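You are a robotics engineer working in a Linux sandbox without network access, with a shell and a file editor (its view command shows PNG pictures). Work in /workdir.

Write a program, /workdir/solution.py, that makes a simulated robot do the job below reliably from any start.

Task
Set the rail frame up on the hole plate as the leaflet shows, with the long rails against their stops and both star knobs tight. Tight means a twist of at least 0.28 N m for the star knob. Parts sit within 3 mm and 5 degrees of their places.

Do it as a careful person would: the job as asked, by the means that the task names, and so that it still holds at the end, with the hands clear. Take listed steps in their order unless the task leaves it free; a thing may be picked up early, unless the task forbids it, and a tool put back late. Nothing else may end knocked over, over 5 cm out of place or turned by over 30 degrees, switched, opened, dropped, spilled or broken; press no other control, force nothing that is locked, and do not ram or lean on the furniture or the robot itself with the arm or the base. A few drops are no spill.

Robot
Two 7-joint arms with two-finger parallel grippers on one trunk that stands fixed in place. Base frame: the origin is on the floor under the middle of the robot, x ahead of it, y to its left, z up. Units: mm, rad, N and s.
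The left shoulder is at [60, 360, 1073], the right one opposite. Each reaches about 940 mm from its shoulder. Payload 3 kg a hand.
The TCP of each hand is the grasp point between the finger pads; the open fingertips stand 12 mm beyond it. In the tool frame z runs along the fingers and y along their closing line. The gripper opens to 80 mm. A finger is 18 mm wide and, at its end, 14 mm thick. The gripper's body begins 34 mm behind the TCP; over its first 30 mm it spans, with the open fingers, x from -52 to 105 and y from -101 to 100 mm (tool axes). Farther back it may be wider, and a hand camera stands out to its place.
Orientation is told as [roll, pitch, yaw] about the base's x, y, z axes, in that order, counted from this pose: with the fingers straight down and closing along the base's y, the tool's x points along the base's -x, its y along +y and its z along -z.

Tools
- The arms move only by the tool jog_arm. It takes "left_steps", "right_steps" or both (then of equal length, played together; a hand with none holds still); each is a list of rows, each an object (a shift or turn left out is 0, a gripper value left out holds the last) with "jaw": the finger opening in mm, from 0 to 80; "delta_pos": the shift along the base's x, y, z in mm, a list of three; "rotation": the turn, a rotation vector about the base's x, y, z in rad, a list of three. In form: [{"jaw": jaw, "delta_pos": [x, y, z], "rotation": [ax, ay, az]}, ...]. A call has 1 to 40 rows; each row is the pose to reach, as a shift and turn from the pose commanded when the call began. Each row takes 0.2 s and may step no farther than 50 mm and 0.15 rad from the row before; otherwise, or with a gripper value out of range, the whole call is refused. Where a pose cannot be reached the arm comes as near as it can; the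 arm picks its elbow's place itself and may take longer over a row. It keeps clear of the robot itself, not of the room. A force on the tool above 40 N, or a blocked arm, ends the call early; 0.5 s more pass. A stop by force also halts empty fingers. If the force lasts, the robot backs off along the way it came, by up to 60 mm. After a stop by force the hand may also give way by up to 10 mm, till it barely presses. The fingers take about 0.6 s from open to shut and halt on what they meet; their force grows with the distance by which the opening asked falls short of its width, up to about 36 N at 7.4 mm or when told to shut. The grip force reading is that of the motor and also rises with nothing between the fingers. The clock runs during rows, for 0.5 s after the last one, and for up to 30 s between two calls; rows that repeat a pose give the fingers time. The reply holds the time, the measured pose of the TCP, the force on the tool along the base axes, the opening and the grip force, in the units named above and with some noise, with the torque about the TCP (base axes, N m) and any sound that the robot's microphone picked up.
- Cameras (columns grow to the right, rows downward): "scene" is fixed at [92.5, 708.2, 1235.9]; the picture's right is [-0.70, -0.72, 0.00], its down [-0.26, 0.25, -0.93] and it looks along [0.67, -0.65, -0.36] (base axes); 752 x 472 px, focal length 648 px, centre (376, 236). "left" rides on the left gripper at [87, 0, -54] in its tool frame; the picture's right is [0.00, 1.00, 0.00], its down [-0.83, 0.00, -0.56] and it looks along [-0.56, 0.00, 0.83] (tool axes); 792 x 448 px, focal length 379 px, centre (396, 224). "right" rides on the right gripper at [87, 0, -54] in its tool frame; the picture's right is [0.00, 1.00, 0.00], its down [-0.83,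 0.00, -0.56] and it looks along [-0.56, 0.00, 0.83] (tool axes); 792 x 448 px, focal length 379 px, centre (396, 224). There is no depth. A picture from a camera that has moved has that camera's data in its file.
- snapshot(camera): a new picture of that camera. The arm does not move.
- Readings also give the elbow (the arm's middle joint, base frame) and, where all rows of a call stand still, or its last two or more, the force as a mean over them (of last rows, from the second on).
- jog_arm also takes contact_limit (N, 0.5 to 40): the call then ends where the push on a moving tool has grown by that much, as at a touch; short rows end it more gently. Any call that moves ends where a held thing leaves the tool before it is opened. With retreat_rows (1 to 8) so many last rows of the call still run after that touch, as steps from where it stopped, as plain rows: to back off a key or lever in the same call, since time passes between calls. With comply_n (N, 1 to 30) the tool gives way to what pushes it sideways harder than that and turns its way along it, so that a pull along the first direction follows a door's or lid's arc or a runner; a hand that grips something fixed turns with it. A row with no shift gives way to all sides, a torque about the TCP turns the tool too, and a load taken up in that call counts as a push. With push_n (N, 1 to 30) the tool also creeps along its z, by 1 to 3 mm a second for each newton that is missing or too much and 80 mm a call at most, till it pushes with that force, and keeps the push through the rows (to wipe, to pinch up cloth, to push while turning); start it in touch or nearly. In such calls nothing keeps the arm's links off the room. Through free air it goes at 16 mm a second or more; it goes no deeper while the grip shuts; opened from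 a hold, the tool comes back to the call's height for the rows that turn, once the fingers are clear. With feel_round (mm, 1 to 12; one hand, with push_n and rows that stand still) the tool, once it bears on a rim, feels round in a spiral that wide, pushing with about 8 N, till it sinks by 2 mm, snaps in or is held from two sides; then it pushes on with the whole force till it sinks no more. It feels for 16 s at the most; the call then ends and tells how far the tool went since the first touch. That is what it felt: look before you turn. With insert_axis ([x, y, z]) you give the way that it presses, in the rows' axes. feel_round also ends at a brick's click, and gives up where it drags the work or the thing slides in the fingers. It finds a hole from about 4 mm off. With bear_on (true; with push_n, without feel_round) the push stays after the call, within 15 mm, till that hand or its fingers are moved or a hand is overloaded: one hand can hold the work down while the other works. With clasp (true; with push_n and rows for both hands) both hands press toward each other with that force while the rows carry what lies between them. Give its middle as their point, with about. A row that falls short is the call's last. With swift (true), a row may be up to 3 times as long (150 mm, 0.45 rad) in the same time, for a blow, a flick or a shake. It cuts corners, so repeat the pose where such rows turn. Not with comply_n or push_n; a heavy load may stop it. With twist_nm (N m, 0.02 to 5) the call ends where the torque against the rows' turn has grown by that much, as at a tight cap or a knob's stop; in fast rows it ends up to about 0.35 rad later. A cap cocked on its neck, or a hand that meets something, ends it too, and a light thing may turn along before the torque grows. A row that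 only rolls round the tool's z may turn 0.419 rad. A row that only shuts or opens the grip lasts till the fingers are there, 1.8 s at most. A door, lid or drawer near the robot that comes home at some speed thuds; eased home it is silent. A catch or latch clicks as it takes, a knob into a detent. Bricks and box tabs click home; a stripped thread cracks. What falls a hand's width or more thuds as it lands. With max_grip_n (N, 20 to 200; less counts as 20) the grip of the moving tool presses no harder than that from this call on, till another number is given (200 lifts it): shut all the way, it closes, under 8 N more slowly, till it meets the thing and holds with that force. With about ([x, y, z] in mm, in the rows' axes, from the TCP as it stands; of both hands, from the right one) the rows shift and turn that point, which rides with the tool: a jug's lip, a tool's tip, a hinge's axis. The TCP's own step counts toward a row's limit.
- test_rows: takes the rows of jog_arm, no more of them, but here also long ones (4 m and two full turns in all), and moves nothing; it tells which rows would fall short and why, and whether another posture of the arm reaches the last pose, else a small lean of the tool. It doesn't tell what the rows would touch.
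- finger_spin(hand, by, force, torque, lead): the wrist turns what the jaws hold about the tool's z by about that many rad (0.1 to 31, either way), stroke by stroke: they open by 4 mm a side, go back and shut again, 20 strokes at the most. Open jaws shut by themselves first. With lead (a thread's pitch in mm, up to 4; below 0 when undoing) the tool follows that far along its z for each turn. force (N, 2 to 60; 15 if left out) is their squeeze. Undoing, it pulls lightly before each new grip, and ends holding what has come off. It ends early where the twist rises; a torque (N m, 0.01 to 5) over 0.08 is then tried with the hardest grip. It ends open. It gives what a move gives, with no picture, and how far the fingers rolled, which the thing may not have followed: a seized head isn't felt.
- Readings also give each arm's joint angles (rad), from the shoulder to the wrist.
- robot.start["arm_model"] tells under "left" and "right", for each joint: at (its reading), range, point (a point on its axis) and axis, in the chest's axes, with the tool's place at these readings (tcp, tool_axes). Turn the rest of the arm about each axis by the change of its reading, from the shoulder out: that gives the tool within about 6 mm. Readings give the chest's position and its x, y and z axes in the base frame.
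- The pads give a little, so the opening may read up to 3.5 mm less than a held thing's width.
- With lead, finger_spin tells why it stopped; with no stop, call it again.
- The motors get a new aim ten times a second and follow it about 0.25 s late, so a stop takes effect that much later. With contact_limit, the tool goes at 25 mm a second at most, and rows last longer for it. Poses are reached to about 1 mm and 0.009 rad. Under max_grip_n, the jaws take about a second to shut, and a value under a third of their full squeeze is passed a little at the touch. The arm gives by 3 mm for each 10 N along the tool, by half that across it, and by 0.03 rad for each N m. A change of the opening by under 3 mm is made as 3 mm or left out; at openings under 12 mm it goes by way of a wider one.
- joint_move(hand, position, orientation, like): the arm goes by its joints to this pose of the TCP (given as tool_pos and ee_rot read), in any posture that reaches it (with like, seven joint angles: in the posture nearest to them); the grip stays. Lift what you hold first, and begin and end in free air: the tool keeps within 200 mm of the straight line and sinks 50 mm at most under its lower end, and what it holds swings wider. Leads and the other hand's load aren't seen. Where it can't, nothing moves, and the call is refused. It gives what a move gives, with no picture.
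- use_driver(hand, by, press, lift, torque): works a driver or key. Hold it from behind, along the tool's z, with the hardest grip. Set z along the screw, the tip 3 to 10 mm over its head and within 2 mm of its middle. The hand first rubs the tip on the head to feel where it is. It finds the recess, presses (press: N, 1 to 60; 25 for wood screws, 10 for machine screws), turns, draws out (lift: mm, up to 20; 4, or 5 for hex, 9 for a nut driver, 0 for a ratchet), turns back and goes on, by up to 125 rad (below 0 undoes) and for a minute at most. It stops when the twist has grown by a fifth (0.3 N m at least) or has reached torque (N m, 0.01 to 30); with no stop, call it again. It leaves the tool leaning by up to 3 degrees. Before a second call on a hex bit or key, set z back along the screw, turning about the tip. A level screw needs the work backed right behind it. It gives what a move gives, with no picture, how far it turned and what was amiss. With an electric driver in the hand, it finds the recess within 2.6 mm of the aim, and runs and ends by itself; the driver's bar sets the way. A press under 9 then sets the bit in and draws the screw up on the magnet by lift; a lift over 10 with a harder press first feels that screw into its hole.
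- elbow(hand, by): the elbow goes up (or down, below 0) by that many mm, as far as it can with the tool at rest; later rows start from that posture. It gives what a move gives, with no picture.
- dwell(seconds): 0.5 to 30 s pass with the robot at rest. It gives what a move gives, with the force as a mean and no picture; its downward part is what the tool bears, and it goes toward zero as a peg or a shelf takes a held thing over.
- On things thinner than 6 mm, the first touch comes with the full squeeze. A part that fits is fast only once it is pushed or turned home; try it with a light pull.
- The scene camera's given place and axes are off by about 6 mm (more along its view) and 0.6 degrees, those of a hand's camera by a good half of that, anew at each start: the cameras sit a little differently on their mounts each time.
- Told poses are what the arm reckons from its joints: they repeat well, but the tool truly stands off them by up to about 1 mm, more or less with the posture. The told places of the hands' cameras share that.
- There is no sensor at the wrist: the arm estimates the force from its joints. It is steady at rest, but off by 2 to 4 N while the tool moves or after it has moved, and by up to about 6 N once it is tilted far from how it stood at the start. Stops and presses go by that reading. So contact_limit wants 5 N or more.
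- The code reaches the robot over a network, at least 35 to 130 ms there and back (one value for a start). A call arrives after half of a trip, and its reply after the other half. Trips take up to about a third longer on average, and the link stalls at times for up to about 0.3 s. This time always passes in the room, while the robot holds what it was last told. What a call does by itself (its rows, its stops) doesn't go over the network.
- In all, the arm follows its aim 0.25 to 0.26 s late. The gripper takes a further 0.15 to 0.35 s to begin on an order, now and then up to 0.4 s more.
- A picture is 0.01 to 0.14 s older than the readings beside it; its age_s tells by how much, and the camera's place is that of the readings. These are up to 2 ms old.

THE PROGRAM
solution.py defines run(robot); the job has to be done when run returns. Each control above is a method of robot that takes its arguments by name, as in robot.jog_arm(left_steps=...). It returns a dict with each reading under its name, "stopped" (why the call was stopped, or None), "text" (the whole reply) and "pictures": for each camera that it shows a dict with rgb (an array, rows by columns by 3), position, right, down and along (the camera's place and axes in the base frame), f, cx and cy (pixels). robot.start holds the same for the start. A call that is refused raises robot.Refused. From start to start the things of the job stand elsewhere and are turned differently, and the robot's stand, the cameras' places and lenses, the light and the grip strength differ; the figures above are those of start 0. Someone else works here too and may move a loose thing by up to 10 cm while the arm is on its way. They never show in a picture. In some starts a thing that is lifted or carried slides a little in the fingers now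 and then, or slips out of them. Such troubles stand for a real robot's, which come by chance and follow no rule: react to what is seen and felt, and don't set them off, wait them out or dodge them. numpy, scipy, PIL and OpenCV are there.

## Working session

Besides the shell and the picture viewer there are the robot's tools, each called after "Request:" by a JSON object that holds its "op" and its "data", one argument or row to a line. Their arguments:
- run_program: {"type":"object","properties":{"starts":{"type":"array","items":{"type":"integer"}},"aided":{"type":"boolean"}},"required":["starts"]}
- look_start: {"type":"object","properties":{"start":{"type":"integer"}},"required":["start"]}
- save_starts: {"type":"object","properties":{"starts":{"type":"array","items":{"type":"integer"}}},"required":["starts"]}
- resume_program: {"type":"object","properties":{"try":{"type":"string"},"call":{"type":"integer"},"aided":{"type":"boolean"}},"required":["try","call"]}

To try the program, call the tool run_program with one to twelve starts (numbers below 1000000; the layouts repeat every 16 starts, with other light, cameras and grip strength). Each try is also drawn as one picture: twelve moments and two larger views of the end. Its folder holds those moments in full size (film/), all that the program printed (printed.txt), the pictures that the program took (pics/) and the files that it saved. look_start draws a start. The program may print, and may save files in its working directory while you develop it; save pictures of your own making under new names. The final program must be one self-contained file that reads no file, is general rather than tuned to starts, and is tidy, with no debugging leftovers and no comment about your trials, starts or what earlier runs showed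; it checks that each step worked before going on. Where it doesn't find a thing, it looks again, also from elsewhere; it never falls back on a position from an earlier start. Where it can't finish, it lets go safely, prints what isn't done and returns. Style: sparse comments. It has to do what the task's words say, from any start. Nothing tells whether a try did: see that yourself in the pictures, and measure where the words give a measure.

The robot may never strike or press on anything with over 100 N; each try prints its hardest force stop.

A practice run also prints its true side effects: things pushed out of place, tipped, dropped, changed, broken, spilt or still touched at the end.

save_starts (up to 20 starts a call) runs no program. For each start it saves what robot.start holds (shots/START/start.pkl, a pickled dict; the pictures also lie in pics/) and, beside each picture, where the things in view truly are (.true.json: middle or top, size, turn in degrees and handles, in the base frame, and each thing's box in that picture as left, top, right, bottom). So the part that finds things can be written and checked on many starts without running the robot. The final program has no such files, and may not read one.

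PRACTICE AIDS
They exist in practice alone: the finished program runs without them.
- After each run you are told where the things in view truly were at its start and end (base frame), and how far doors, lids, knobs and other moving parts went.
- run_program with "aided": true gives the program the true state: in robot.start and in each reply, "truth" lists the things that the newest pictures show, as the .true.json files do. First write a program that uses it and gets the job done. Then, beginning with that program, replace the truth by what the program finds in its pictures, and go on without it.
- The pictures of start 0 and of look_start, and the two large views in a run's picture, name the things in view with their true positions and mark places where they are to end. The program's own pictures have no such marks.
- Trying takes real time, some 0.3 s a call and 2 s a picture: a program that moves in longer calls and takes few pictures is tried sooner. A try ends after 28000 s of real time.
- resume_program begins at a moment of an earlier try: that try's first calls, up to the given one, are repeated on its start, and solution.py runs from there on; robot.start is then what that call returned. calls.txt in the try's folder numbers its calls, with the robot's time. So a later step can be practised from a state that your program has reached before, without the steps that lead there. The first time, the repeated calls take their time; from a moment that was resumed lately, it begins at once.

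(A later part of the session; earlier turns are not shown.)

View /workdir/runs/009_start3/film.png

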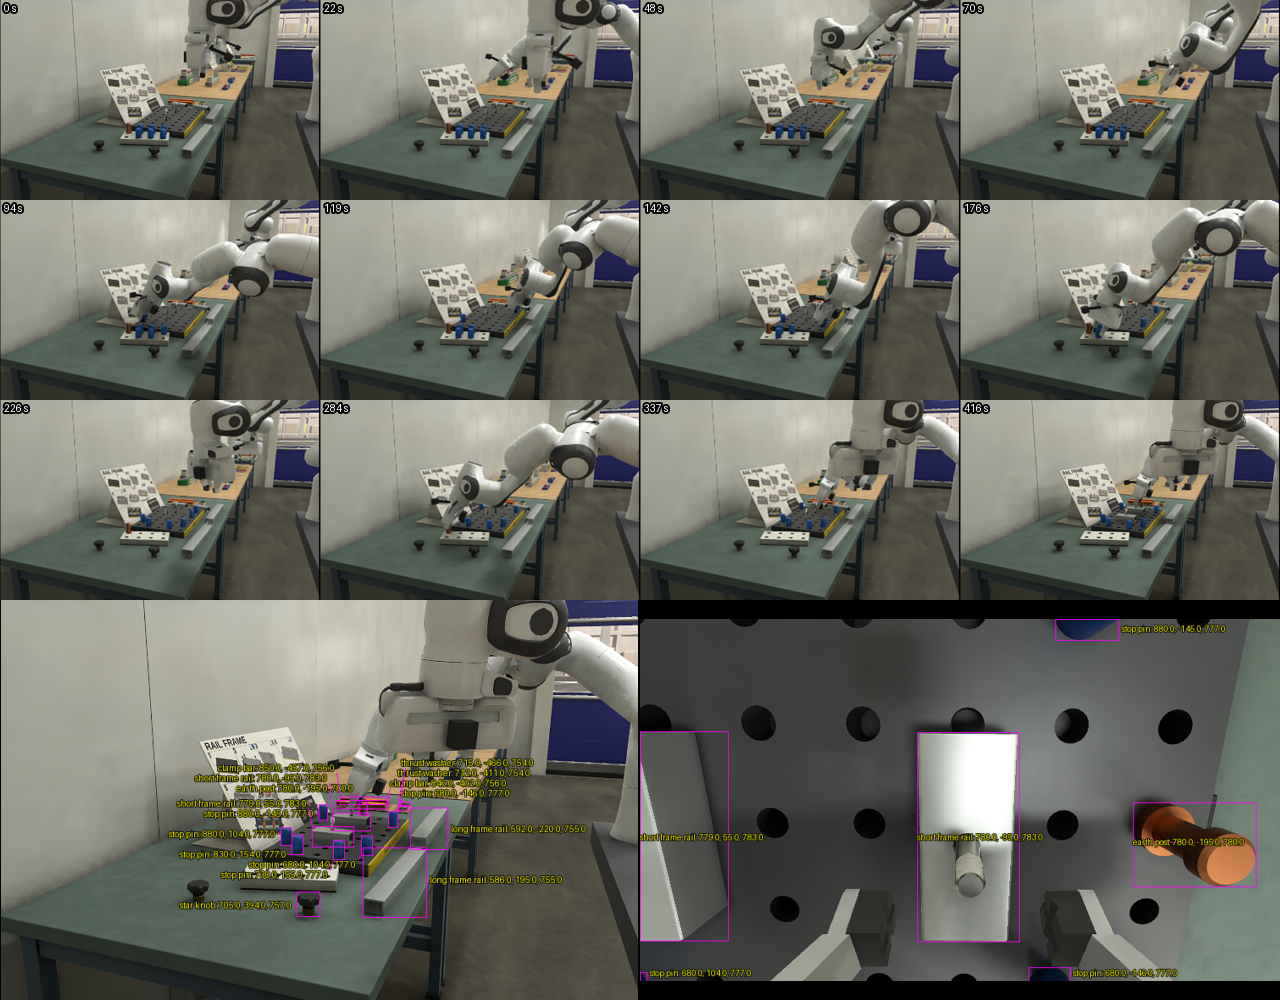

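```bash
cd /workdir && cat build.sh && wc -l src/*.py && cat src/a_head.py src/b_shapes.py
```

```text
#!/bin/bash
cd /workdir/src; cat [a-w]_*.py x_debug.py ${1:-y_run.py} > ../solution.py; python -m pyflakes ../solution.py 2>/dev/null; python -c "compile(open('../solution.py').read(),'s','exec')"
   84 src/a_head.py
  117 src/b_shapes.py
   83 src/c_picture.py
  108 src/d_plate.py
  166 src/e_fit.py
  146 src/f_hand.py
   50 src/g_plan.py
  121 src/h_cell.py
  148 src/i_job.py
   47 src/x_debug.py
   11 src/y_run.py
 1081 total
"""Sets the rail frame up on the hole plate, in the order of the leaflet.

Both hand cameras are calibrated on the plate's hole grid. Every part is found by fitting its
outline to a picture, is measured again in the fingers, and is checked after it is let go.
Poses are 4 x 4 matrices in mm, counted from the middle of the plate's top: x away from the
robot, y to its left. A part's origin is the middle of its underside.
"""
import itertools

import cv2
import numpy as np
from scipy.optimize import least_squares
from scipy.spatial.transform import Rotation

UP = np.array([0.0, 0.0, 1.0])
TABLE = -28.0
FINGERS_DOWN = np.diag([-1.0, 1.0, -1.0])


class Trouble(Exception):
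    """A step did not work out."""


# ---------------------------------------------------------------- poses

def turn(x=0.0, y=0.0, z=0.0):
    return Rotation.from_rotvec([x, y, z]).as_matrix()


def rotvec(R):
    return Rotation.from_matrix(R).as_rotvec()


def pose(p=(0, 0, 0), R=np.eye(3)):
    T = np.eye(4)
    T[:3, :3], T[:3, 3] = R, p
    return T


def inverse(T):
    return pose(-T[:3, :3].T @ T[:3, 3], T[:3, :3].T)


def apply(T, points):
    return np.asarray(points, float) @ T[:3, :3].T + T[:3, 3]


def shifted(T, shift):
    return pose(T[:3, 3] + shift, T[:3, :3])


def raised(T, height):
    return shifted(T, height * UP)


def spun(T, angle):
    return T @ pose(R=turn(z=angle))


def heading(T):
    return np.arctan2(T[1, 0], T[0, 0])


def apart(A, B):
    return np.linalg.norm(A[:2, 3] - B[:2, 3])


def lean(T):
    return np.arccos(min(1.0, abs(T[2, 2])))


def wrap(angle, period=2 * np.pi):
    return (angle + period / 2) % period - period / 2


def unit(v):
    return v / (np.linalg.norm(v, axis=-1, keepdims=True) + 1e-12)


def aim(yaw, tilt):
    """Tool axes: `yaw` is where the camera stands from the fingers, `tilt` raises that side."""
    return turn(z=yaw) @ turn(y=-tilt) @ turn(z=np.pi) @ FINGERS_DOWN


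# ---------------------------------------------------------------- shapes

def circle(radius, z=0.0, count=56):
    a = np.linspace(0, 2 * np.pi, count, endpoint=False)
    return np.c_[radius * np.cos(a), radius * np.sin(a), np.full(count, float(z))]


def lattice(xs, ys, zs):
    return np.stack(np.meshgrid(xs, ys, zs, indexing='ij'), -1).reshape(-1, 3).astype(float)


def line(a, b, group, spacing=3.0):
    count = max(2, int(np.linalg.norm(np.subtract(b, a)) / spacing))
    along = unit(np.subtract(b, a, dtype=float))
    return np.c_[np.linspace(a, b, count + 2)[1:-1], np.tile([*along, group], (count, 1))]


def loop(points, group=None):
    quarters = 4 * np.arange(len(points)) // len(points)
    along = unit(np.roll(points, -1, 0) - np.roll(points, 1, 0))
    return np.c_[points, along, quarters if group is None else np.full(len(points), group)]


class Shape:
    """A kind of part. `edges` has rows of a point, a direction and the side that it belongs to."""
    MARCH = np.cumsum(np.linspace(0.9, 4.0, 22))

    def hides(self, points, eye):
        along = points[:, None] + unit(eye - points)[:, None] * self.MARCH[:, None]
        return (self.depth(along) > 0.12).any(1)

    def outline(self, eye):
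        rows = np.vstack([self.edges, *self.flanks(eye)])
        return rows[~self.hides(rows[:, :3], eye)]

    def flanks(self, eye):
        return []


class Turned(Shape):
    LOBE_DEPTH = 2.8

    def __init__(self, name, colour, profile, rims, hole=0.0, lobes=0):
        self.name, self.colour, self.lobes = name, colour, lobes
        self.z, self.r = np.array(profile, float).T
        self.height = self.z[-1]
        self.length = self.width = 2 * self.r.max()
        self.period = 2 * np.pi / lobes if lobes else 0.0
        bore = [loop(circle(hole / 2, self.height, 28), 4)] if hole else []
        self.edges = np.vstack([loop(self.rim(*profile[i])) for i in rims] + bore)
        self.skin = np.vstack([circle(0.7 * r, z, 12) for z, r in profile[rims[0]:]])
        self.cloud = np.vstack([circle(np.interp(z, self.z, self.r), z, 16)
                                for z in np.linspace(0, self.height, 10)] + [self.height * UP])

    def lobed(self, radius):
        return (radius > 15) * bool(self.lobes)

    def rim(self, z, radius):
        points = circle(radius, z, 84 if self.lobes else 56)
        wave = np.sin(self.lobes / 2 * np.arctan2(points[:, 1], points[:, 0])) ** 2
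        points[:, :2] *= 1 - self.lobed(radius) * self.LOBE_DEPTH / radius * wave[:, None]
        return points

    def depth(self, points):
        z = points[..., 2]
        radius = np.interp(z, self.z, self.r)
        inward = radius - self.LOBE_DEPTH * self.lobed(radius) - np.hypot(points[..., 0], points[..., 1])
        return np.minimum(inward, np.minimum(z, self.height - z))

    def flanks(self, eye):
        lines, away = [], np.hypot(*eye[:2])
        for z0, z1, r, r1 in zip(self.z, self.z[1:], self.r, self.r[1:]):
            if r == r1 < away and z1 - z0 > 5 and not self.lobed(r):
                for a in np.arctan2(eye[1], eye[0]) + np.arccos(r / away) * np.array([-1, 1]):
                    ends = ([r * np.cos(a), r * np.sin(a), z] for z in (z0, z1))
                    lines.append(line(*ends, a // (np.pi / 2) % 4, 1.5))
        return lines


class Block(Shape):
    def __init__(self, name, colour, length, width, height, hole=0.0, bevel=0.0):
        self.name, self.colour, self.period = name, colour, np.pi
        self.length, self.width, self.height = length, width, height
        self.half = np.array([length, width - 2 * bevel, height]) / 2
        corners = np.array([[1, 1], [-1, 1], [-1, -1], [1, -1]]) * self.half[:2]
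        lines = [loop(circle(hole / 2, height, 28), 4)] if hole else []
        for side, (a, b) in enumerate(zip(corners, np.roll(corners, 1, 0))):
            spacing = max(2.0, np.linalg.norm(a - b) / 50)
            lines += [line([*a, height], [*b, height], side, spacing),
                      line([*a, 0], [*b, 0], side, 3 * spacing), line([*a, 0], [*a, height], side, 7.0)]
        self.edges = np.vstack(lines)
        self.skin = lattice(np.linspace(-0.45, 0.45, 30) * length, np.array([-0.3, 0.3]) * width, height)
        self.cloud = lattice(*(np.linspace(-n / 2, n / 2, int(n / 9) + 2) for n in (length, width)), height)

    def depth(self, points):
        return (self.half - np.abs(points - self.half * UP)).min(-1)


PIN = Turned('stop pin', 'blue', [(0, 7.85), (20, 7.85), (20, 12.5), (53, 12.5), (58, 10)], rims=(2, 3, 4))
POST = Turned('earth post', 'orange', [(0, 7.85), (20, 7.85), (20, 13), (28, 13), (28, 8), (54, 8), (54, 11),
                                       (62, 11), (64, 9)], rims=(2, 3, 6, 7, 8))
WASHER = Turned('washer', 'grey', [(0, 15), (8, 15)], rims=(0, 1), hole=11.3)
KNOB = Turned('star knob', 'black', [(0, 11), (20, 11), (20, 18), (23, 21), (32, 21), (35, 18)],
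              rims=(0, 3, 4, 5), lobes=7)
STUD = Turned('stud', 'grey', [(0, 5), (62, 5), (63, 4)], rims=(1, 2))
SHORT_RAIL = Block('short rail', 'bright', 93, 40, 30, hole=11, bevel=0.6)
LONG_RAIL = Block('long rail', 'bright', 324, 40, 30, bevel=0.6)
BAR = Block('clamp bar', 'orange', 160, 25, 12, hole=11)
RACK = Block('pin rack', 'bright', 194, 94, 26)
PLATE = Block('plate', 'grey', 250, 400, 28)


class Part:
    def __init__(self, shape, where=None, placed=False):
        self.shape, self.pose, self.placed = shape, where, placed
```

```bash
cd /workdir && cat src/c_picture.py src/e_fit.py
```

```text
# ---------------------------------------------------------------- pictures

CAMERA_ON_TOOL = pose([86.5, 0, -52.8], turn(y=-0.5972) @ turn(z=np.pi / 2))


def finger_boxes(jaw):
    """The two fingers as boxes (low corner, high corner) in the tool frame."""
    half = jaw / 2
    boxes = [([-10, half, -13], [10, half + 14.5, 12]), ([-10.5, half + 2, -36], [10.5, half + 27, -14])]
    return boxes + [([lo[0], -hi[1], lo[2]], [hi[0], -lo[1], hi[2]]) for lo, hi in boxes]


def sample(image, uv):
    flat = np.asarray(uv, np.float32).reshape(-1, 2)
    padded = np.pad(flat, ((0, -len(flat) % 1024 or 1024), (0, 0))).reshape(-1, 1024, 2)
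    values = cv2.remap(image, padded, None, cv2.INTER_LINEAR, borderMode=cv2.BORDER_REPLICATE)
    tail = image.shape[2:]
    return values.reshape(-1, *tail)[:len(flat)].reshape(*np.shape(uv)[:-1], *tail)


def edge_tensor(tone):
    gx, gy = (cv2.Sobel(tone, cv2.CV_32F, *order, scale=0.125) for order in ((1, 0), (0, 1)))
    return np.dstack([(gx * gx).sum(2), (gx * gy).sum(2), (gy * gy).sum(2)])


def edge_strength(tensor, nx, ny):
    """Colour step across the normal (nx, ny), less half of that along the edge."""
    xx, xy, yy = np.moveaxis(tensor, -1, 0)
    across = np.maximum(nx * nx * xx + 2 * nx * ny * xy + ny * ny * yy, 0)
    return np.maximum(np.sqrt(across) - 0.5 * np.sqrt(np.maximum(xx + yy - across, 0)), 0)


class Picture:
    def __init__(self, raw, jaw, mount=np.zeros(6), frame=np.eye(4)):
        self.raw = raw  #D
        self.jaw = jaw
        self.f, self.centre = raw['f'], np.array([raw['cx'], raw['cy']])
        self.size = np.array(raw['rgb'].shape[1::-1])
        axes = np.stack([raw['right'], raw['down'], raw['along']], 1)
        self.told = inverse(frame) @ pose(raw['position'], Rotation.from_matrix(axes).as_matrix())
        self.tool = self.told @ inverse(CAMERA_ON_TOOL)
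        self.rgb = cv2.GaussianBlur(raw['rgb'].astype(np.float32), (0, 0), 0.8)
        r, g, b = np.moveaxis(np.log(self.rgb + 20), -1, 0)
        chroma = cv2.GaussianBlur(np.dstack([r - g, b - g]), (0, 0), 0.7)
        self.tone = np.dstack([(r + g + b) / 3, 1.5 * chroma])
        self.tensor, self.linear = edge_tensor(self.tone), edge_tensor(self.rgb)
        self.grain = np.sqrt(np.median(self.tensor[..., 0] + self.tensor[..., 2]))
        self.correct(mount)
        self.unhidden = np.ones(self.rgb.shape[:2], np.float32)
        for box in finger_boxes(jaw):
            corners = self.project(apply(self.tool, lattice(*zip(*box))))
            cv2.fillConvexPoly(self.unhidden, cv2.convexHull(np.rint(corners).astype(np.int32)), 0.0)
        self.unhidden = cv2.erode(self.unhidden, np.ones((7, 7), np.uint8))

    def correct(self, mount):
        self.camera = self.told @ pose(mount[:3], turn(*mount[3:]))
        self.eye = self.camera[:3, 3]

    def project(self, points):
        q = (points - self.eye) @ self.camera[:3, :3]
        return self.centre + self.f * q[..., :2] / np.maximum(q[..., 2:], 1.0)

    def on_level(self, uv, z):
        rays = np.c_[(uv - self.centre) / self.f, np.ones(len(uv))] @ self.camera[:3, :3].T
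        return self.eye + rays * (z - self.eye[2]) / rays[:, 2:]

    def clearness(self, strength):
        return strength ** 2 / (strength ** 2 + (0.006 + self.grain) ** 2)

    def shows(self, points, border=4):
        """Which points lie in the picture and not behind a finger."""
        uv = self.project(points)
        seen = ((uv > border) & (uv < self.size - 1 - border)).all(-1)
        to_tool = inverse(self.tool)
        eye = apply(to_tool, self.eye)
        step = 1 / (apply(to_tool, points) - eye + 1e-9)
        for lo, hi in finger_boxes(self.jaw):
            a, b = (np.array(lo) - 0.8 - eye) * step, (np.array(hi) + 0.8 - eye) * step
            enter, leave = np.minimum(a, b).max(-1), np.maximum(a, b).min(-1)
            seen &= (enter > leave) | (enter > 1)
        return seen


# ---------------------------------------------------------------- finding parts

def resting(shape, slide=20.0, rise=0.6):
    """How far a part that stands on something may be from a guess: three shifts, three turns."""
    return np.array([slide, slide, rise, 1e-4, 1e-4, 0.3 if shape.period else 1e-4])


def seen_edges(picture, shape, T, covers=()):
    """A part's visible edge points, with their normals in the picture, pixels to a mm and sides."""
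    rows = shape.outline(apply(inverse(T), picture.eye))
    points = apply(T, rows[:, :3])
    step = picture.project(points + rows[:, 3:6] @ T[:3, :3].T) - picture.project(points)
    scale = picture.f / np.maximum((points - picture.eye) @ picture.camera[:3, 2], 1)
    keep = picture.shows(points) & (np.linalg.norm(step, axis=1) > 0.2 * scale)
    for cover in covers:
        back = inverse(cover.pose)
        keep &= ~cover.shape.hides(apply(back, points), apply(back, picture.eye))
    return points[keep], unit(step[keep]) @ [[0, 1], [-1, 0]], scale[keep], rows[keep, 6]


def nearest_edges(picture, uv, normals, reach):
    """For each point, the offset in pixels to the likeliest edge within reach, and its clearness."""
    def strength(tensor, offsets):
        values = sample(tensor, uv[:, None] + normals[:, None] * offsets[..., None])
        return edge_strength(values, normals[:, :1], normals[:, 1:])

    shares = np.linspace(-1, 1, 41)
    profile = strength(picture.tensor, reach[:, None] * shares)
    inner = profile[:, 1:-1]
    clear = picture.clearness(inner) * ((inner >= profile[:, :-2]) & (inner > profile[:, 2:]))
    best = (clear * np.sqrt(inner) * np.exp(-1.2 * shares[1:-1] ** 2)).argmax(1)
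    offset = shares[best + 1] * reach
    for _ in range(2):
        fan = offset[:, None] + np.linspace(-1.5, 1.5, 7)
        mass = strength(picture.linear, fan) ** 3 + 1e-9
        offset = (fan * mass).sum(1) / mass.sum(1)
    return offset, clear[np.arange(len(uv)), best]


def fit(pictures, shape, guess, spread, frame=None, reach=4.0, covers=()):
    """Fits a part's outline; returns its pose and how well the pictures bear it out, from 0 to 1.

    `spread` says how freely it may shift along and turn about the axes of `frame`.
    """
    frame = pose(guess[:3, 3]) if frame is None else frame
    x, T = np.zeros(6), guess
    for span in np.geomspace(reach, 0.8, 6):
        found = []
        for picture in pictures:
            points, normals, scale, sides = seen_edges(picture, shape, T, covers)
            if len(points) < 12:
                continue
            uv, width = picture.project(points), np.maximum(span * scale, 2.5)
            push = np.stack([10 * ((picture.project(points + 0.1 * axis) - uv) * normals).sum(1)
                             for axis in frame[:3, :3].T], 1)
            slope = np.c_[push, np.cross(apply(inverse(frame), points), push)]
            found.append((slope, *nearest_edges(picture, uv, normals, width), width, sides))
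        if not found:
            return guess, 0.0
        slope, offset, clear, width, sides = map(np.concatenate, zip(*found))
        step = np.zeros(6)
        for soft in (1.0, 0.5, 0.3, 0.25, 0.25):
            weight = 0.3 * clear / (1 + ((offset - slope @ step) / (soft * width)) ** 2) ** 2
            normal = slope.T @ (slope * weight[:, None]) + np.diag(spread ** -2.0)
            step = np.linalg.solve(normal, slope.T @ (weight * offset) - x / spread ** 2)
        x = x + step
        T = frame @ pose(x[:3], turn(*x[3:])) @ inverse(frame) @ guess
    support = clear * np.exp(-((offset - slope @ step) / (0.5 * width)) ** 2)
    weakest = min([support[sides == k].mean() for k in range(5) if (sides == k).sum() > 7] + [support.mean()])
    return T, 0.6 * support.mean() + 0.4 * weakest


def coloured_right(picture, shape, T):
    points = apply(T, shape.skin)
    points = points[picture.shows(points)]
    if len(points) < 0.25 * len(shape.skin):
        return False
    light, red, blue = sample(picture.tone, picture.project(points)).T
    warmth, light = red - blue, light - np.median(picture.tone[::4, ::4, 0])
    if shape.colour == 'blue':
        return np.mean(warmth < -0.5) > 0.3
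    if shape.colour == 'orange':
        return np.mean(warmth > 0.55) > 0.25
    lit = {'black': light < 0, 'bright': light > -0.2, 'grey': True}[shape.colour]
    return np.mean((np.abs(warmth) < 0.55) & lit) > 0.65


def top_view(picture, level, cell):
    """Edge clearness in twelve directions on a level, as maps over x and y, and their corner."""
    corners = picture.on_level(np.array([[0, 0], [1, 0], [0, 1], [1, 1]]) * picture.size, level)[:, :2]
    low = np.maximum(corners.min(0), picture.eye[:2] - 420)
    high = np.minimum(corners.max(0), picture.eye[:2] + 420)
    xs, ys = (np.arange(a, b, cell) for a, b in zip(low, high))
    uv = picture.project(lattice(xs, ys, level)).reshape(len(xs), len(ys), 2)
    by_x, by_y = np.gradient(uv, axis=0), np.gradient(uv, axis=1)
    tensor = sample(cv2.GaussianBlur(picture.tensor, (0, 0), 0.8), uv)
    inside = ((uv > 2) & (uv < picture.size - 3)).all(-1) & (sample(picture.unhidden, uv) > 0.5)
    maps = []
    for angle in np.arange(12) * np.pi / 12:
        along = unit(np.cos(angle) * by_x + np.sin(angle) * by_y).astype(np.float32)
        strength = edge_strength(tensor, along[..., 1], -along[..., 0])
        maps.append(np.where(inside, picture.clearness(0.5 * strength), 0.2))
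    return np.array(maps, np.float32), low


def top_matches(picture, shape, base, count=14):
    """Poses at which the top of a part that stands at height `base` matches the picture best."""
    cell = 1.5 if shape.length > 50 else 1.0
    rows = shape.edges[shape.edges[:, 2] > shape.height - 5.5]
    rows = rows[::max(1, len(rows) // 60)]
    maps, low = top_view(picture, base + rows[:, 2].mean(), cell)
    pad = int((shape.length + shape.width) / 2 / cell)
    nx, ny = maps.shape[1:]
    maps = np.pad(maps, ((0, 0), (pad, pad), (pad, pad)), constant_values=0.2)
    best, best_yaw = np.zeros((2, nx, ny), np.float32)
    for yaw in np.arange(0, shape.period + 1e-6, 3.0 * cell / shape.length):
        places = np.rint(rows[:, :3] @ turn(z=yaw).T / cell).astype(int) + pad
        bins = np.rint((np.arctan2(rows[:, 4], rows[:, 3]) + yaw) * 12 / np.pi).astype(int) % 12
        total = np.zeros((nx, ny), np.float32)
        for (i, j, _), k in zip(places, bins):
            total += maps[k, i:i + nx, j:j + ny]
        best_yaw[total > best] = yaw
        best = np.maximum(best, total)
    peaks = np.argwhere((best == cv2.dilate(best, np.ones((13, 13), np.uint8))) & (best > 0.3 * len(rows)))
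    peaks = peaks[np.argsort(-best[tuple(peaks.T)])[:count]]
    return [pose([*(low + cell * at), base], turn(z=best_yaw[tuple(at)])) for at in peaks]


def in_view(picture, shape, T):
    """The share of a part's top that the picture shows."""
    return picture.shows(apply(T, shape.edges[shape.edges[:, 2] == shape.height, :3])).mean()


def sightings(picture, shape, base):
    """The parts of one kind that a picture shows, as (pose, score), the surest first."""
    fits = [fit([picture], shape, T, resting(shape)) for T in top_matches(picture, shape, base)
            if in_view(picture, shape, T) > 0.7]
    return sorted(((T, score) for T, score in fits if score > 0.3 and coloured_right(picture, shape, T)),
                  key=lambda found: -found[1])


def find_leaflet(picture):
    """Points on the leaflet's leaning board, from where its white foot meets the table."""
    xs, ys = np.arange(120, 300, 2.0), np.arange(-420, 420, 2.0)
    points = lattice(xs, ys, TABLE)
    light = sample(picture.tone, picture.project(points))[:, 0]
    shown = picture.shows(points)
    middle = np.percentile(light[shown], [25, 92]).mean()
    white = (shown & (light > middle)).reshape(len(xs), len(ys))
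    foot = np.c_[xs[white.argmax(0)], ys][white.any(0)]
    best = foot[:0]
    for skew in np.arange(-0.4, 0.4, 0.01):
        across = foot @ [1, -skew]
        on_line = np.abs(across[:, None] - across) < 3
        if len(foot) and on_line.sum(1).max() > len(best):
            best = foot[on_line[on_line.sum(1).argmax()]]
    if len(best) < 120:
        return None
    skew, offset = np.polyfit(best[:, 1], best[:, 0], 1)
    ends = np.percentile(best[:, 1], [1, 99])
    half = max(215, 430 - (ends[1] - ends[0]) / 2 - 10)
    board = lattice(0, np.arange(-half, half, 12), np.arange(0, 280, 10))
    board[:, 0] = 0.553 * board[:, 2]
    return apply(pose([offset + skew * ends.mean(), ends.mean(), TABLE], turn(z=-np.arctan(skew))), board)
```

```bash
cd /workdir && cat src/f_hand.py src/g_plan.py
```

```text
# ---------------------------------------------------------------- the hands

HAND_BOXES = [([-21, -102, -100], [21, 102, -34]), ([-53, -23, -85], [-20, 23, -39]),
              ([70, -24, -85], [106, 24, -42]), ([20, -12, -100], [80, 12, -60]),
              ([-55, -55, -260], [55, 55, -90])]
CRUISE = 135.0


def clearance(tool, jaw, cloud):
    """The least gap between a hand at this pose and the table or a cloud of points."""
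    low, high = np.array(finger_boxes(jaw) + HAND_BOXES, np.float32).transpose(1, 0, 2)
    middle, half = (low + high) / 2, (high - low) / 2
    gap = (apply(tool, middle)[:, 2] - half @ np.abs(tool[2, :3])).min() - TABLE
    local = apply(inverse(tool), cloud).astype(np.float32)
    for m, h in zip(middle, half):
        gap = (np.abs(local - m) - h).max(1).min(initial=gap)
    return gap


class Hand:
    def __init__(self, robot, name):
        self.robot, self.name = robot, name
        self.side = 1 if name == 'left' else -1
        self.plate = np.eye(4)
        self.mount = np.zeros(6)
        self.bias = np.zeros(3)
        self.reply = robot.start
        self.part = self.grip = None

    def read(self, key):
        return self.reply[f'{self.name}_{key}']

    @property
    def tool(self):
        R = Rotation.from_euler('xyz', self.read('ee_rot')).as_matrix() @ FINGERS_DOWN
        return inverse(self.plate) @ pose(np.array(self.read('tool_pos')) - self.bias, R)

    @property
    def shoulder(self):
        return apply(inverse(self.plate), [60.0, 360.0 * self.side, 1073.0])

    def look(self):
        raw = self.robot.snapshot(camera=self.name)['pictures'][self.name]
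        picture = Picture(raw, self.read('opening'), self.mount, self.plate)
        self.bias = self.bias + 0.3 * self.plate[:3, :3] @ (self.tool[:3, 3] - picture.tool[:3, 3])
        return picture

    def wrist(self, T):
        """How far the wrist is from the shoulder at a pose, and about how far its last joint is turned."""
        z = T[:3, 2]
        out = T[:3, 3] - 207 * z - self.shoulder
        radial = out - (out @ z) * z
        stretch = np.hypot(np.linalg.norm(radial) - 88, out @ z)
        roll = self.side * np.arctan2(radial @ T[:3, 1], -radial @ T[:3, 0])
        return stretch, 0.785 + wrap(roll - 0.785)

    def reaches(self, T):
        stretch, roll = self.wrist(T)
        return stretch < 712 and -2.0 < roll < 3.6

    def unwound(self, T):
        """A pose as place, yaw and lean, the yaw counted the way that the last joint allows."""
        z = T[:3, 2]
        swing = np.cross(-UP, z)
        swing = unit(swing) * np.arctan2(np.linalg.norm(swing), -z[2])
        yaw = heading(turn(*-swing) @ T[:3, :3] @ FINGERS_DOWN)
        out = T[:3, 3] - self.shoulder
        about = np.arctan2(out[1], out[0]) - self.side * self.wrist(T)[1]
        yaw = about + wrap(yaw - about)
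        return np.r_[T[:3, 3], yaw, (turn(z=-yaw) @ swing)[:2]]

    def call(self, control, **arguments):
        self.reply = getattr(self.robot, control)(**arguments)
        log_call(self, control, arguments)  #D
        return self.reply['stopped']

    def play(self, rows, **options):
        return self.call('jog_arm', **{f'{self.name}_steps': rows}, **options)

    def move(self, *poses, step=45.0, jaw=None, **options):
        """Goes through the poses in straight lines; returns why it stopped short, if it did."""
        start = self.tool
        stations = [self.unwound(T) for T in (start, *poses)]
        rows = []
        for a, b in zip(stations, stations[1:]):
            angle = abs(b[3] - a[3]) + np.linalg.norm(b[4:] - a[4:])
            count = int(max(np.linalg.norm(b[:3] - a[:3]) / step, angle / 0.125)) + 1
            shares = np.arange(1, count + 1) / count
            if count > 2 and step > 10:
                shares = np.r_[0.5, np.arange(1.5, count), count] / count
            for share in shares:
                x = a + share * (b - a)
                rows.append(pose(x[:3], turn(z=x[3]) @ turn(x[4], x[5]) @ FINGERS_DOWN))
        rows.append(rows[-1])
        to_base = self.plate[:3, :3]
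        while rows:
            batch, rows = rows[:40], rows[40:]
            steps = [{'delta_pos': (to_base @ (T[:3, 3] - start[:3, 3])).tolist(),
                      'rotation': (to_base @ rotvec(T[:3, :3] @ start[:3, :3].T)).tolist(),
                      **({} if jaw is None else {'jaw': float(jaw)})} for T in batch]
            stopped = self.play(steps, **options)
            if stopped:
                return stopped
            start = batch[-1]
        return None

    def miss(self, T):
        return np.linalg.norm(self.tool[:3, 3] - T[:3, 3])

    def settle(self, T, within=0.5):
        for _ in range(3):
            if self.miss(T) < within and np.linalg.norm(rotvec(T[:3, :3] @ self.tool[:3, :3].T)) < 0.006:
                break
            self.move(T, step=10)

    def travel(self, T, jaw=None):
        """Goes to a pose by way of a height that clears everything on the table."""
        here = self.tool
        near = apart(here, T) < 12 and np.linalg.norm(rotvec(T[:3, :3] @ here[:3, :3].T)) < 0.15
        way = [] if near else [raised(P, CRUISE - P[2, 3]) for P in (here, T) if P[2, 3] < CRUISE - 5]
        if way and here[2, 3] < CRUISE - 5 and jaw is not None:
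            self.move(way.pop(0))
        stopped = self.move(*way, T, jaw=jaw)
        if not stopped and self.miss(T) > 4:
            stopped = self.move(T)
        if stopped or self.miss(T) > 4:
            raise Trouble(f'the {self.name} hand did not get where it was sent')

    def feel_to(self, T, step=5.0, force=9.0):
        """Moves gently till it is there or touches something; returns how far it is from the pose."""
        for _ in range(3):
            before = self.miss(T)
            if not self.move(T, step=step, contact_limit=force) or not 1.5 < self.miss(T) < before - 1.5:
                break
        return self.miss(T)

    def set_jaw(self, jaw):
        self.play([{'jaw': float(jaw)}] * 2)
        return self.read('opening')

    def park(self):
        T = pose([-310, 490 * self.side, 260], aim(self.side * -0.9, 0.1))
        if self.miss(T) > 20:
            self.travel(T)


# ---------------------------------------------------------------- grips

class Grip:
    """A way to hold a part: `tool` is the tool's pose in the part's frame."""

    def __init__(self, width, height, tilt, along=0.0, roll=0.0, yaw=0.0, cost=0.0):
        self.width, self.cost, self.jaw = width, cost, width + 11
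        self.tool = pose([along, 0, height], aim(yaw, tilt))
        self.taking = pose([along, 0, height], turn(x=roll) @ aim(yaw, tilt))


def graded(**choices):
    """Every mix of the choices, each given best first, at a cost that grows with its rank."""
    ranks = itertools.product(*(range(len(values)) for values in choices.values()))
    return [Grip(cost=0.4 * sum(rank), **{key: choices[key][i] for key, i in zip(choices, rank)}) for rank in ranks]


GRIPS = {
    PIN: graded(width=[25], height=[48], tilt=[0.42, 0.3, 0.58]),
    POST: graded(width=[22], height=[58], tilt=[0.42, 0.3, 0.58]),
    WASHER: graded(width=[30], height=[9], tilt=[0.3, 0.15, 0.45]),
    KNOB: graded(width=[42], height=[29], tilt=[0.0, 0.2, 0.4], yaw=[np.pi / 2]),
    BAR: graded(width=[25], height=[14], tilt=[0.3, 0.4, 0.15]),
    SHORT_RAIL: graded(width=[40], height=[28, 32], tilt=[0.36, 0.25, 0.48], along=[-12, -22, -32, 12, 25],
                       roll=[0, 0.1, -0.1, 0.2, -0.2]),
    LONG_RAIL: graded(width=[40], height=[25], tilt=[0.2, 0.0, 0.35, 0.45, -0.2]),
}


def spins(shape):
    """The turns about its own axis that leave a part looking the same to the fingers."""
    step = 0.16 if not shape.period else np.pi if isinstance(shape, Block) else shape.period / 2
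    return np.arange(0, 2 * np.pi - 0.01, step)


def pose_cost(hand, tool, jaw, cloud):
    if not hand.reaches(tool):
        return np.inf
    gap = min(clearance(tool, jaw, cloud), clearance(raised(tool, 22), jaw, cloud) + 1)
    stretch, roll = hand.wrist(tool)
    awkward = 0.25 * abs(roll - 2.8) + 0.05 * max(0, stretch - 695)
    return np.inf if gap < 0.5 else awkward + 0.3 * max(0, 4.5 - gap) ** 2


def best_tool(hand, where, shape, tool, jaw, cloud):
    """The cheapest of the like poses in which a hand can hold a part, with its cost."""
    options = (spun(where, angle) @ tool for angle in spins(shape))
    return min(((pose_cost(hand, T, jaw, cloud), T) for T in options), key=lambda option: option[0])
```

```bash
cd /workdir && cat src/h_cell.py src/i_job.py src/x_debug.py src/y_run.py
```

```text
# ---------------------------------------------------------------- knowing where things are

KIT = {LONG_RAIL: 2, SHORT_RAIL: 2, BAR: 2, WASHER: 2, PIN: 6, POST: 1, KNOB: 2, RACK: 1}
STORED_AT = {PIN: TABLE + 6, POST: TABLE + 6, BAR: TABLE + 10, WASHER: TABLE + 10}
STUDS = [pose([0, 75, 0]), pose([0, -75, 0])]


class Bench:
    """The two hands, and what their cameras have shown of the things on the table."""

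    def __init__(self, robot):
        self.robot = robot
        self.left, self.right = Hand(robot, 'left'), Hand(robot, 'right')
        self.parts = [Part(shape) for shape, count in KIT.items() for _ in range(count)]
        self.fixtures = [Part(PLATE, pose(TABLE * UP))] + [Part(STUD, T) for T in STUDS]
        self.leaflet = np.zeros((0, 3))

    def other(self, hand):
        return self.left if hand is self.right else self.right

    def known(self, but=None):
        return [part for part in self.fixtures + self.parts if part.pose is not None and part is not but]

    def cloud(self, around, but=None, also=()):
        clouds = [apply(part.pose, part.shape.cloud) for part in self.known(but) + list(also)]
        points = np.vstack(clouds + [self.leaflet])
        return points[np.linalg.norm(points[:, :2] - around[:2, 3], axis=1) < 170]

    def covers(self, T, but):
        """The things that may hide a part at T from above."""
        return [part for part in self.known(but) if part.shape not in (PLATE, RACK)
                and apart(part.pose, T) < (part.shape.length + but.shape.length) / 2 + 25
                and part.pose[2, 3] + part.shape.height > T[2, 3] + 3]

    def overlaps(self, shape, T, but=None):
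        points = apply(T, shape.cloud)
        for part in self.known(but):
            if part.shape is shape and apart(part.pose, T) < 0.7 * shape.width:
                return True
            if part.shape is not STUD and not {shape, part.shape} & {PIN, POST}:
                if (part.shape.depth(apply(inverse(part.pose), points - 3 * UP)) > 2.5).sum() > 2:
                    return True
        return False

    def find_plate(self):
        left, right = self.left, self.right
        left.move(pose([470, 470, 1030], aim(np.pi, 0)))
        for x, y, z in ((560, -110, 1060), (600, -20, 1100), (520, -200, 1080), (620, 60, 1060)):
            right.move(pose([x, y, z], aim(np.pi, 0)))
            plate = find_plate(right.look())
            if plate is not None:
                left.plate, right.plate = plate, plate
                return
        raise Trouble('the hole plate was not found')

    def calibrate(self, hand):
        side, pictures = hand.side, []
        for y in (110, 70):
            for x, z, yaw, tilt in ((-90, 190, np.pi, 0), (-60, 135, np.pi - side * 0.7, -0.15), (-60, 150, side * 1.6, 0),
                                    (-20, 160, side * 0.6, 0.15), (0, 160, -side * 0.2, 0.45), (10, 110, -side * 0.2, 0.35)):
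                hand.move(pose([x, side * y, z], aim(yaw, tilt)))
                pictures.append(hand.look())
            mount, plate, miss = calibrate(pictures, np.eye(4))
            if miss < 0.5:
                hand.mount, hand.plate = mount, hand.plate @ plate
                note('CAL', hand.name, mount.round(5).tolist(), hand.plate[:3, 3].round(2).tolist(), round(heading(hand.plate), 5), round(miss, 2))  #D
                return
        raise Trouble(f'the {hand.name} camera could not be calibrated on the plate')

    def overview(self, hand, x, y, tilt=0.5):
        hand.travel(pose([x, y, 190], aim(0, tilt)), jaw=80)
        return hand.look()

    def spot(self, picture, least=0.45):
        """Gives the parts whose places are not known those that a picture shows."""
        for shape in KIT:
            missing = [part for part in self.parts if part.shape is shape and part.pose is None]
            for T, score in sightings(picture, shape, STORED_AT.get(shape, TABLE)) if missing else ():
                if missing and score > least and not self.overlaps(shape, T):
                    missing.pop().pose = T
                    note('spot', shape.name, T[:3, 3], round(score, 2))  #D

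    def survey(self):
        self.find_plate()
        for hand in (self.right, self.left):
            self.calibrate(hand)
            for y in (0, 90, -90) if hand is self.right else ():
                board = find_leaflet(self.overview(hand, 10, y - 30, 0.8))
                if board is not None:
                    self.leaflet = board
                    note('leaflet', board[0], board[-28])  #D
                    break
            for x, y in ((30, 350), (-110, 350), (-200, 190)):
                self.spot(self.overview(hand, x, y * hand.side))
            if hand is self.right:
                hand.park()

    def search(self, part, near):
        """Looks for a part, first round the place where it was, then all over the table."""
        part.pose = None
        places = sorted(itertools.product((40, -80, -200), (-470, -310, -150, 0, 150, 310, 470)),
                        key=lambda xy: np.hypot(xy[0] + 30 - near[0, 3], xy[1] - near[1, 3]))
        for x, y in places:
            hand = self.left if y > 0 else self.right
            self.other(hand).park()
            self.spot(self.overview(hand, x, y))
            if part.pose is not None:
                return
        raise Trouble(f'a {part.shape.name} was not found')

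    def refind(self, picture, part):
        """Measures a part anew; false if the picture does not show it where it was."""
        T, score = fit([picture], part.shape, part.pose, resting(part.shape), covers=self.covers(part.pose, part))
        found = score > 0.33 and coloured_right(picture, part.shape, T)
        note('refind', part.shape.name, T[:3, 3], T[:3, 3] - part.pose[:3, 3], round(score, 2), found)  #D
        overlay(picture, part.shape, T, 'refind')  #D
        if found:
            part.pose = T
        return found


# ---------------------------------------------------------------- moving a part

IN_HAND = np.array([0.8, 0.5, 0.8, 0.008, 0.012, 0.008])


class Fitter(Bench):
    """Takes single parts from where they lie to where they belong."""

    def plan(self, hand, part, place):
        """The best grip for taking a part to a place: (grip, tool to take it, tool to set it), or None."""
        here, there = self.cloud(part.pose), self.cloud(place, but=part, also=[Part(part.shape, place)])
        best, least = None, np.inf
        for grip in sorted(GRIPS[part.shape], key=lambda grip: grip.cost):
            if grip.cost < least:
                cost, take = best_tool(hand, part.pose, part.shape, grip.taking, grip.jaw, here)
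                if grip.cost + cost < least:
                    more, put = best_tool(hand, raised(place, 2), part.shape, grip.tool, grip.jaw, there)
                    if grip.cost + cost + more < least:
                        best, least = (grip, take, raised(put, -2)), grip.cost + cost + more
        return best

    def take(self, hand, part, grip, tool):
        """Grips and lifts a part; false if it is not where it was thought to be."""
        self.other(hand).park()
        on_part = inverse(part.pose) @ tool
        hand.travel(raised(tool, 42), jaw=grip.jaw)
        if not self.refind(hand.look(), part):
            self.search(part, part.pose)
            return False
        if apart(part.pose @ on_part, tool) > 6:
            return False
        tool = part.pose @ on_part
        hand.move(raised(tool, 20), step=15)
        hand.settle(raised(tool, 20), within=0.8)
        if hand.feel_to(tool) < 2.5:
            slip = (inverse(hand.tool) @ tool)[:3, 3] * [1, 0, 1]
            if abs(hand.set_jaw(0) - grip.width + 1) < 2.6:
                hand.part, hand.grip = part, shifted(inverse(grip.tool), slip)
                hand.move(raised(hand.tool, 27), step=9)
                part.pose = None
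                return True
            hand.set_jaw(grip.jaw)
        hand.move(raised(tool, 42), step=20)
        return False

    def measure_grip(self, hand, picture):
        shape = hand.part.shape
        T, score = fit([picture], shape, picture.tool @ hand.grip, IN_HAND, frame=picture.tool, reach=2.5)
        change = inverse(picture.tool) @ T @ inverse(hand.grip)
        note('grip', shape.name, change[:3, 3], 1000 * rotvec(change[:3, :3]), round(score, 2))  #D
        overlay(picture, shape, T, 'grip')  #D
        hand.grip = inverse(picture.tool) @ T

    def aimed(self, hand, place):
        """The tool's pose that puts the held part on a place, by a fresh look at both."""
        picture = hand.look()
        self.measure_grip(hand, picture)
        shape = hand.part.shape
        twist = heading(hand.tool @ hand.grip) - heading(place)
        twist -= wrap(twist, np.pi) if isinstance(shape, Block) else 0
        offset = plate_offset(picture)
        note('plate offset', offset)  #D
        return shifted(spun(place, twist), offset) @ inverse(hand.grip)

    def thread_on(self, hand, place, put, entry):
        """Lowers the held part into a hole or over a stud that it meets `entry` above its place."""
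        hand.travel(raised(put, entry + 12))
        for _ in range(3):
            tool = self.aimed(hand, place)
            hand.move(raised(tool, entry + 4), step=8)
            hand.settle(raised(tool, entry + 4))
            if hand.feel_to(raised(tool, entry - 6), step=2.0) < 2.5 and hand.feel_to(tool, step=3.5) < 3:
                return True
            hand.move(raised(tool, entry + 12), step=8)
        return False

    def let_go(self, hand, jaw):
        part = hand.part
        part.pose = hand.tool @ hand.grip
        hand.set_jaw(jaw)
        hand.part = None
        hand.move(raised(hand.tool, 42), step=15)

    def sits(self, hand, part, place):
        """Looks whether a part that was just let go sits on its place."""
        picture = hand.look()
        twist = heading(part.pose) - heading(place)
        twist -= wrap(twist, np.pi) if isinstance(part.shape, Block) else 0
        guess = spun(place, twist)
        T, score = fit([picture], part.shape, guess, resting(part.shape, 1.0, 2.0), covers=self.covers(place, part))
        off = T[:3, 3] - place[:3, 3] - plate_offset(picture)
        note('sits', part.shape.name, off, round(1000 * wrap(heading(T) - heading(guess))), round(score, 2))  #D
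        overlay(picture, part.shape, T, 'sits')  #D
        part.pose = spun(place, heading(T) - heading(place))
        return score > 0.33 and np.abs(off).max() < 2.0

    def bring(self, hand, part, place, entry):
        for _ in range(5):
            plan = self.plan(hand, part, place)
            if plan is None:
                raise Trouble(f'no way to grip the {part.shape.name}')
            grip, take, put = plan
            if not self.take(hand, part, grip, take):
                continue
            if not self.thread_on(hand, place, put, entry):
                raise Trouble(f'the {part.shape.name} does not go on')
            self.let_go(hand, grip.jaw)
            if self.sits(hand, part, place):
                return
            raise Trouble(f'the {part.shape.name} does not sit')
        raise Trouble(f'the {part.shape.name} could not be taken')


# ---------------------------------------------------------------- the job

class Job(Fitter):
    def loose(self, shape, key=lambda part: part.pose[0, 3]):
        parts = [part for part in self.parts if part.shape is shape and not part.placed]
        if all(part.pose is None for part in parts):
            self.search(parts[0], np.eye(4))
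        return min((part for part in parts if part.pose is not None), key=key)

    def set_peg(self, shape, x, y):
        part, place = self.loose(shape), pose([x, y, -20])
        if self.plan(self.left, part, place):
            self.bring(self.left, part, place, 20)
        else:
            self.bring(self.left, part, pose([-100, -25, -20]), 20)
            self.bring(self.right, part, place, 20)
        part.placed = True

    def set_pins(self):
        for x, y in ((100, 125), (-100, -125), (-100, 125), (50, 175), (-50, 175), (100, -125)):
            self.set_peg(PIN, x, y)

    def set_post(self):
        self.set_peg(POST, 0, -175)

    def set_on_studs(self, shape, height):
        for stud in STUDS:
            part = self.loose(shape)
            self.bring(self.right, part, raised(stud, height), STUD.height - height)
            part.placed = True

    def set_short_rails(self):
        self.set_on_studs(SHORT_RAIL, 0)


import os, pickle, time
np.set_printoptions(precision=2, suppress=True, linewidth=200)
LOG = open('log.txt', 'w')
COUNT = [0]


def note(*things):
    print(*things, file=LOG, flush=True)


def log_call(hand, control, arguments):
    r = hand.reply
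    rows = arguments.get(hand.name + '_steps', [])
    opts = {k: v for k, v in arguments.items() if not k.endswith('_steps') and k != 'hand'}
    note('  %.1f' % r['clock'], hand.name[0], control[:3], len(rows), opts or '', hand.tool[:3, 3], 'F', hand.read('wrist_force'),
         'jaw', hand.read('opening'), hand.read('grip_force'), r['stopped'] or '', r.get('sound') or '')
    if control != 'jog_arm' or r['stopped'] or 'feel_round' in opts or any(w in r['text'] for w in ('short', 'thud', 'click', 'heard')):
        note('     TEXT', ' | '.join(l for l in r['text'].split('\n') if not l.startswith(('left_', 'right_', 'chest', 'clock', 'truth')))[:600])


def overlay(picture, shape, T, tag):
    im = cv2.resize((255 * (picture.raw['rgb'] / 255) ** 0.7).astype(np.uint8), None, fx=1.5, fy=1.5, interpolation=cv2.INTER_CUBIC)
    for u in (picture.project(seen_edges(picture, shape, T)[0]) + 0.5) * 1.5 - 0.5:
        cv2.circle(im, (int(round(u[0] * 16)), int(round(u[1] * 16))), 10, (255, 0, 255), -1, cv2.LINE_AA, 4)
    COUNT[0] += 1
    name = 'o%03d_%s_%s' % (COUNT[0], tag, shape.name.split()[0])
    cv2.imwrite(name + '.jpg', im[..., ::-1])
    pickle.dump(dict(raw=picture.raw, jaw=picture.jaw, camera=picture.camera, tool=picture.tool, T=T, shape=shape.name), open(name + '.pkl', 'wb'))
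    note('    ', name)


def save_state(job, name):
    state = dict(hands={h.name: (h.plate, h.mount, h.bias) for h in (job.left, job.right)}, leaflet=job.leaflet,
                 parts=[(p.pose, p.placed) for p in job.parts])
    pickle.dump(state, open('state_%s.pkl' % name, 'wb'))
    note('STATE', name, job.robot.dwell(seconds=0.5)['clock'])


def load_state(job, path):
    state = pickle.load(open(path, 'rb'))
    for h in (job.left, job.right):
        h.plate, h.mount, h.bias = state['hands'][h.name]
    job.leaflet = state['leaflet']
    for p, (T, placed) in zip(job.parts, state['parts']):
        p.pose, p.placed = T, placed


def run(robot):
    job = Job(robot)
    t=time.time()
    try:
        job.survey(); save_state(job,'survey')
        R=job.right
        job.set_pins(); job.set_post(); save_state(job,'post')
        job.set_short_rails(); save_state(job,'short')
    except Trouble as e:
        print('TROUBLE',e)
    print(time.time()-t, time.process_time(), os.path.exists('/workdir/geo.py'), os.getcwd())
```

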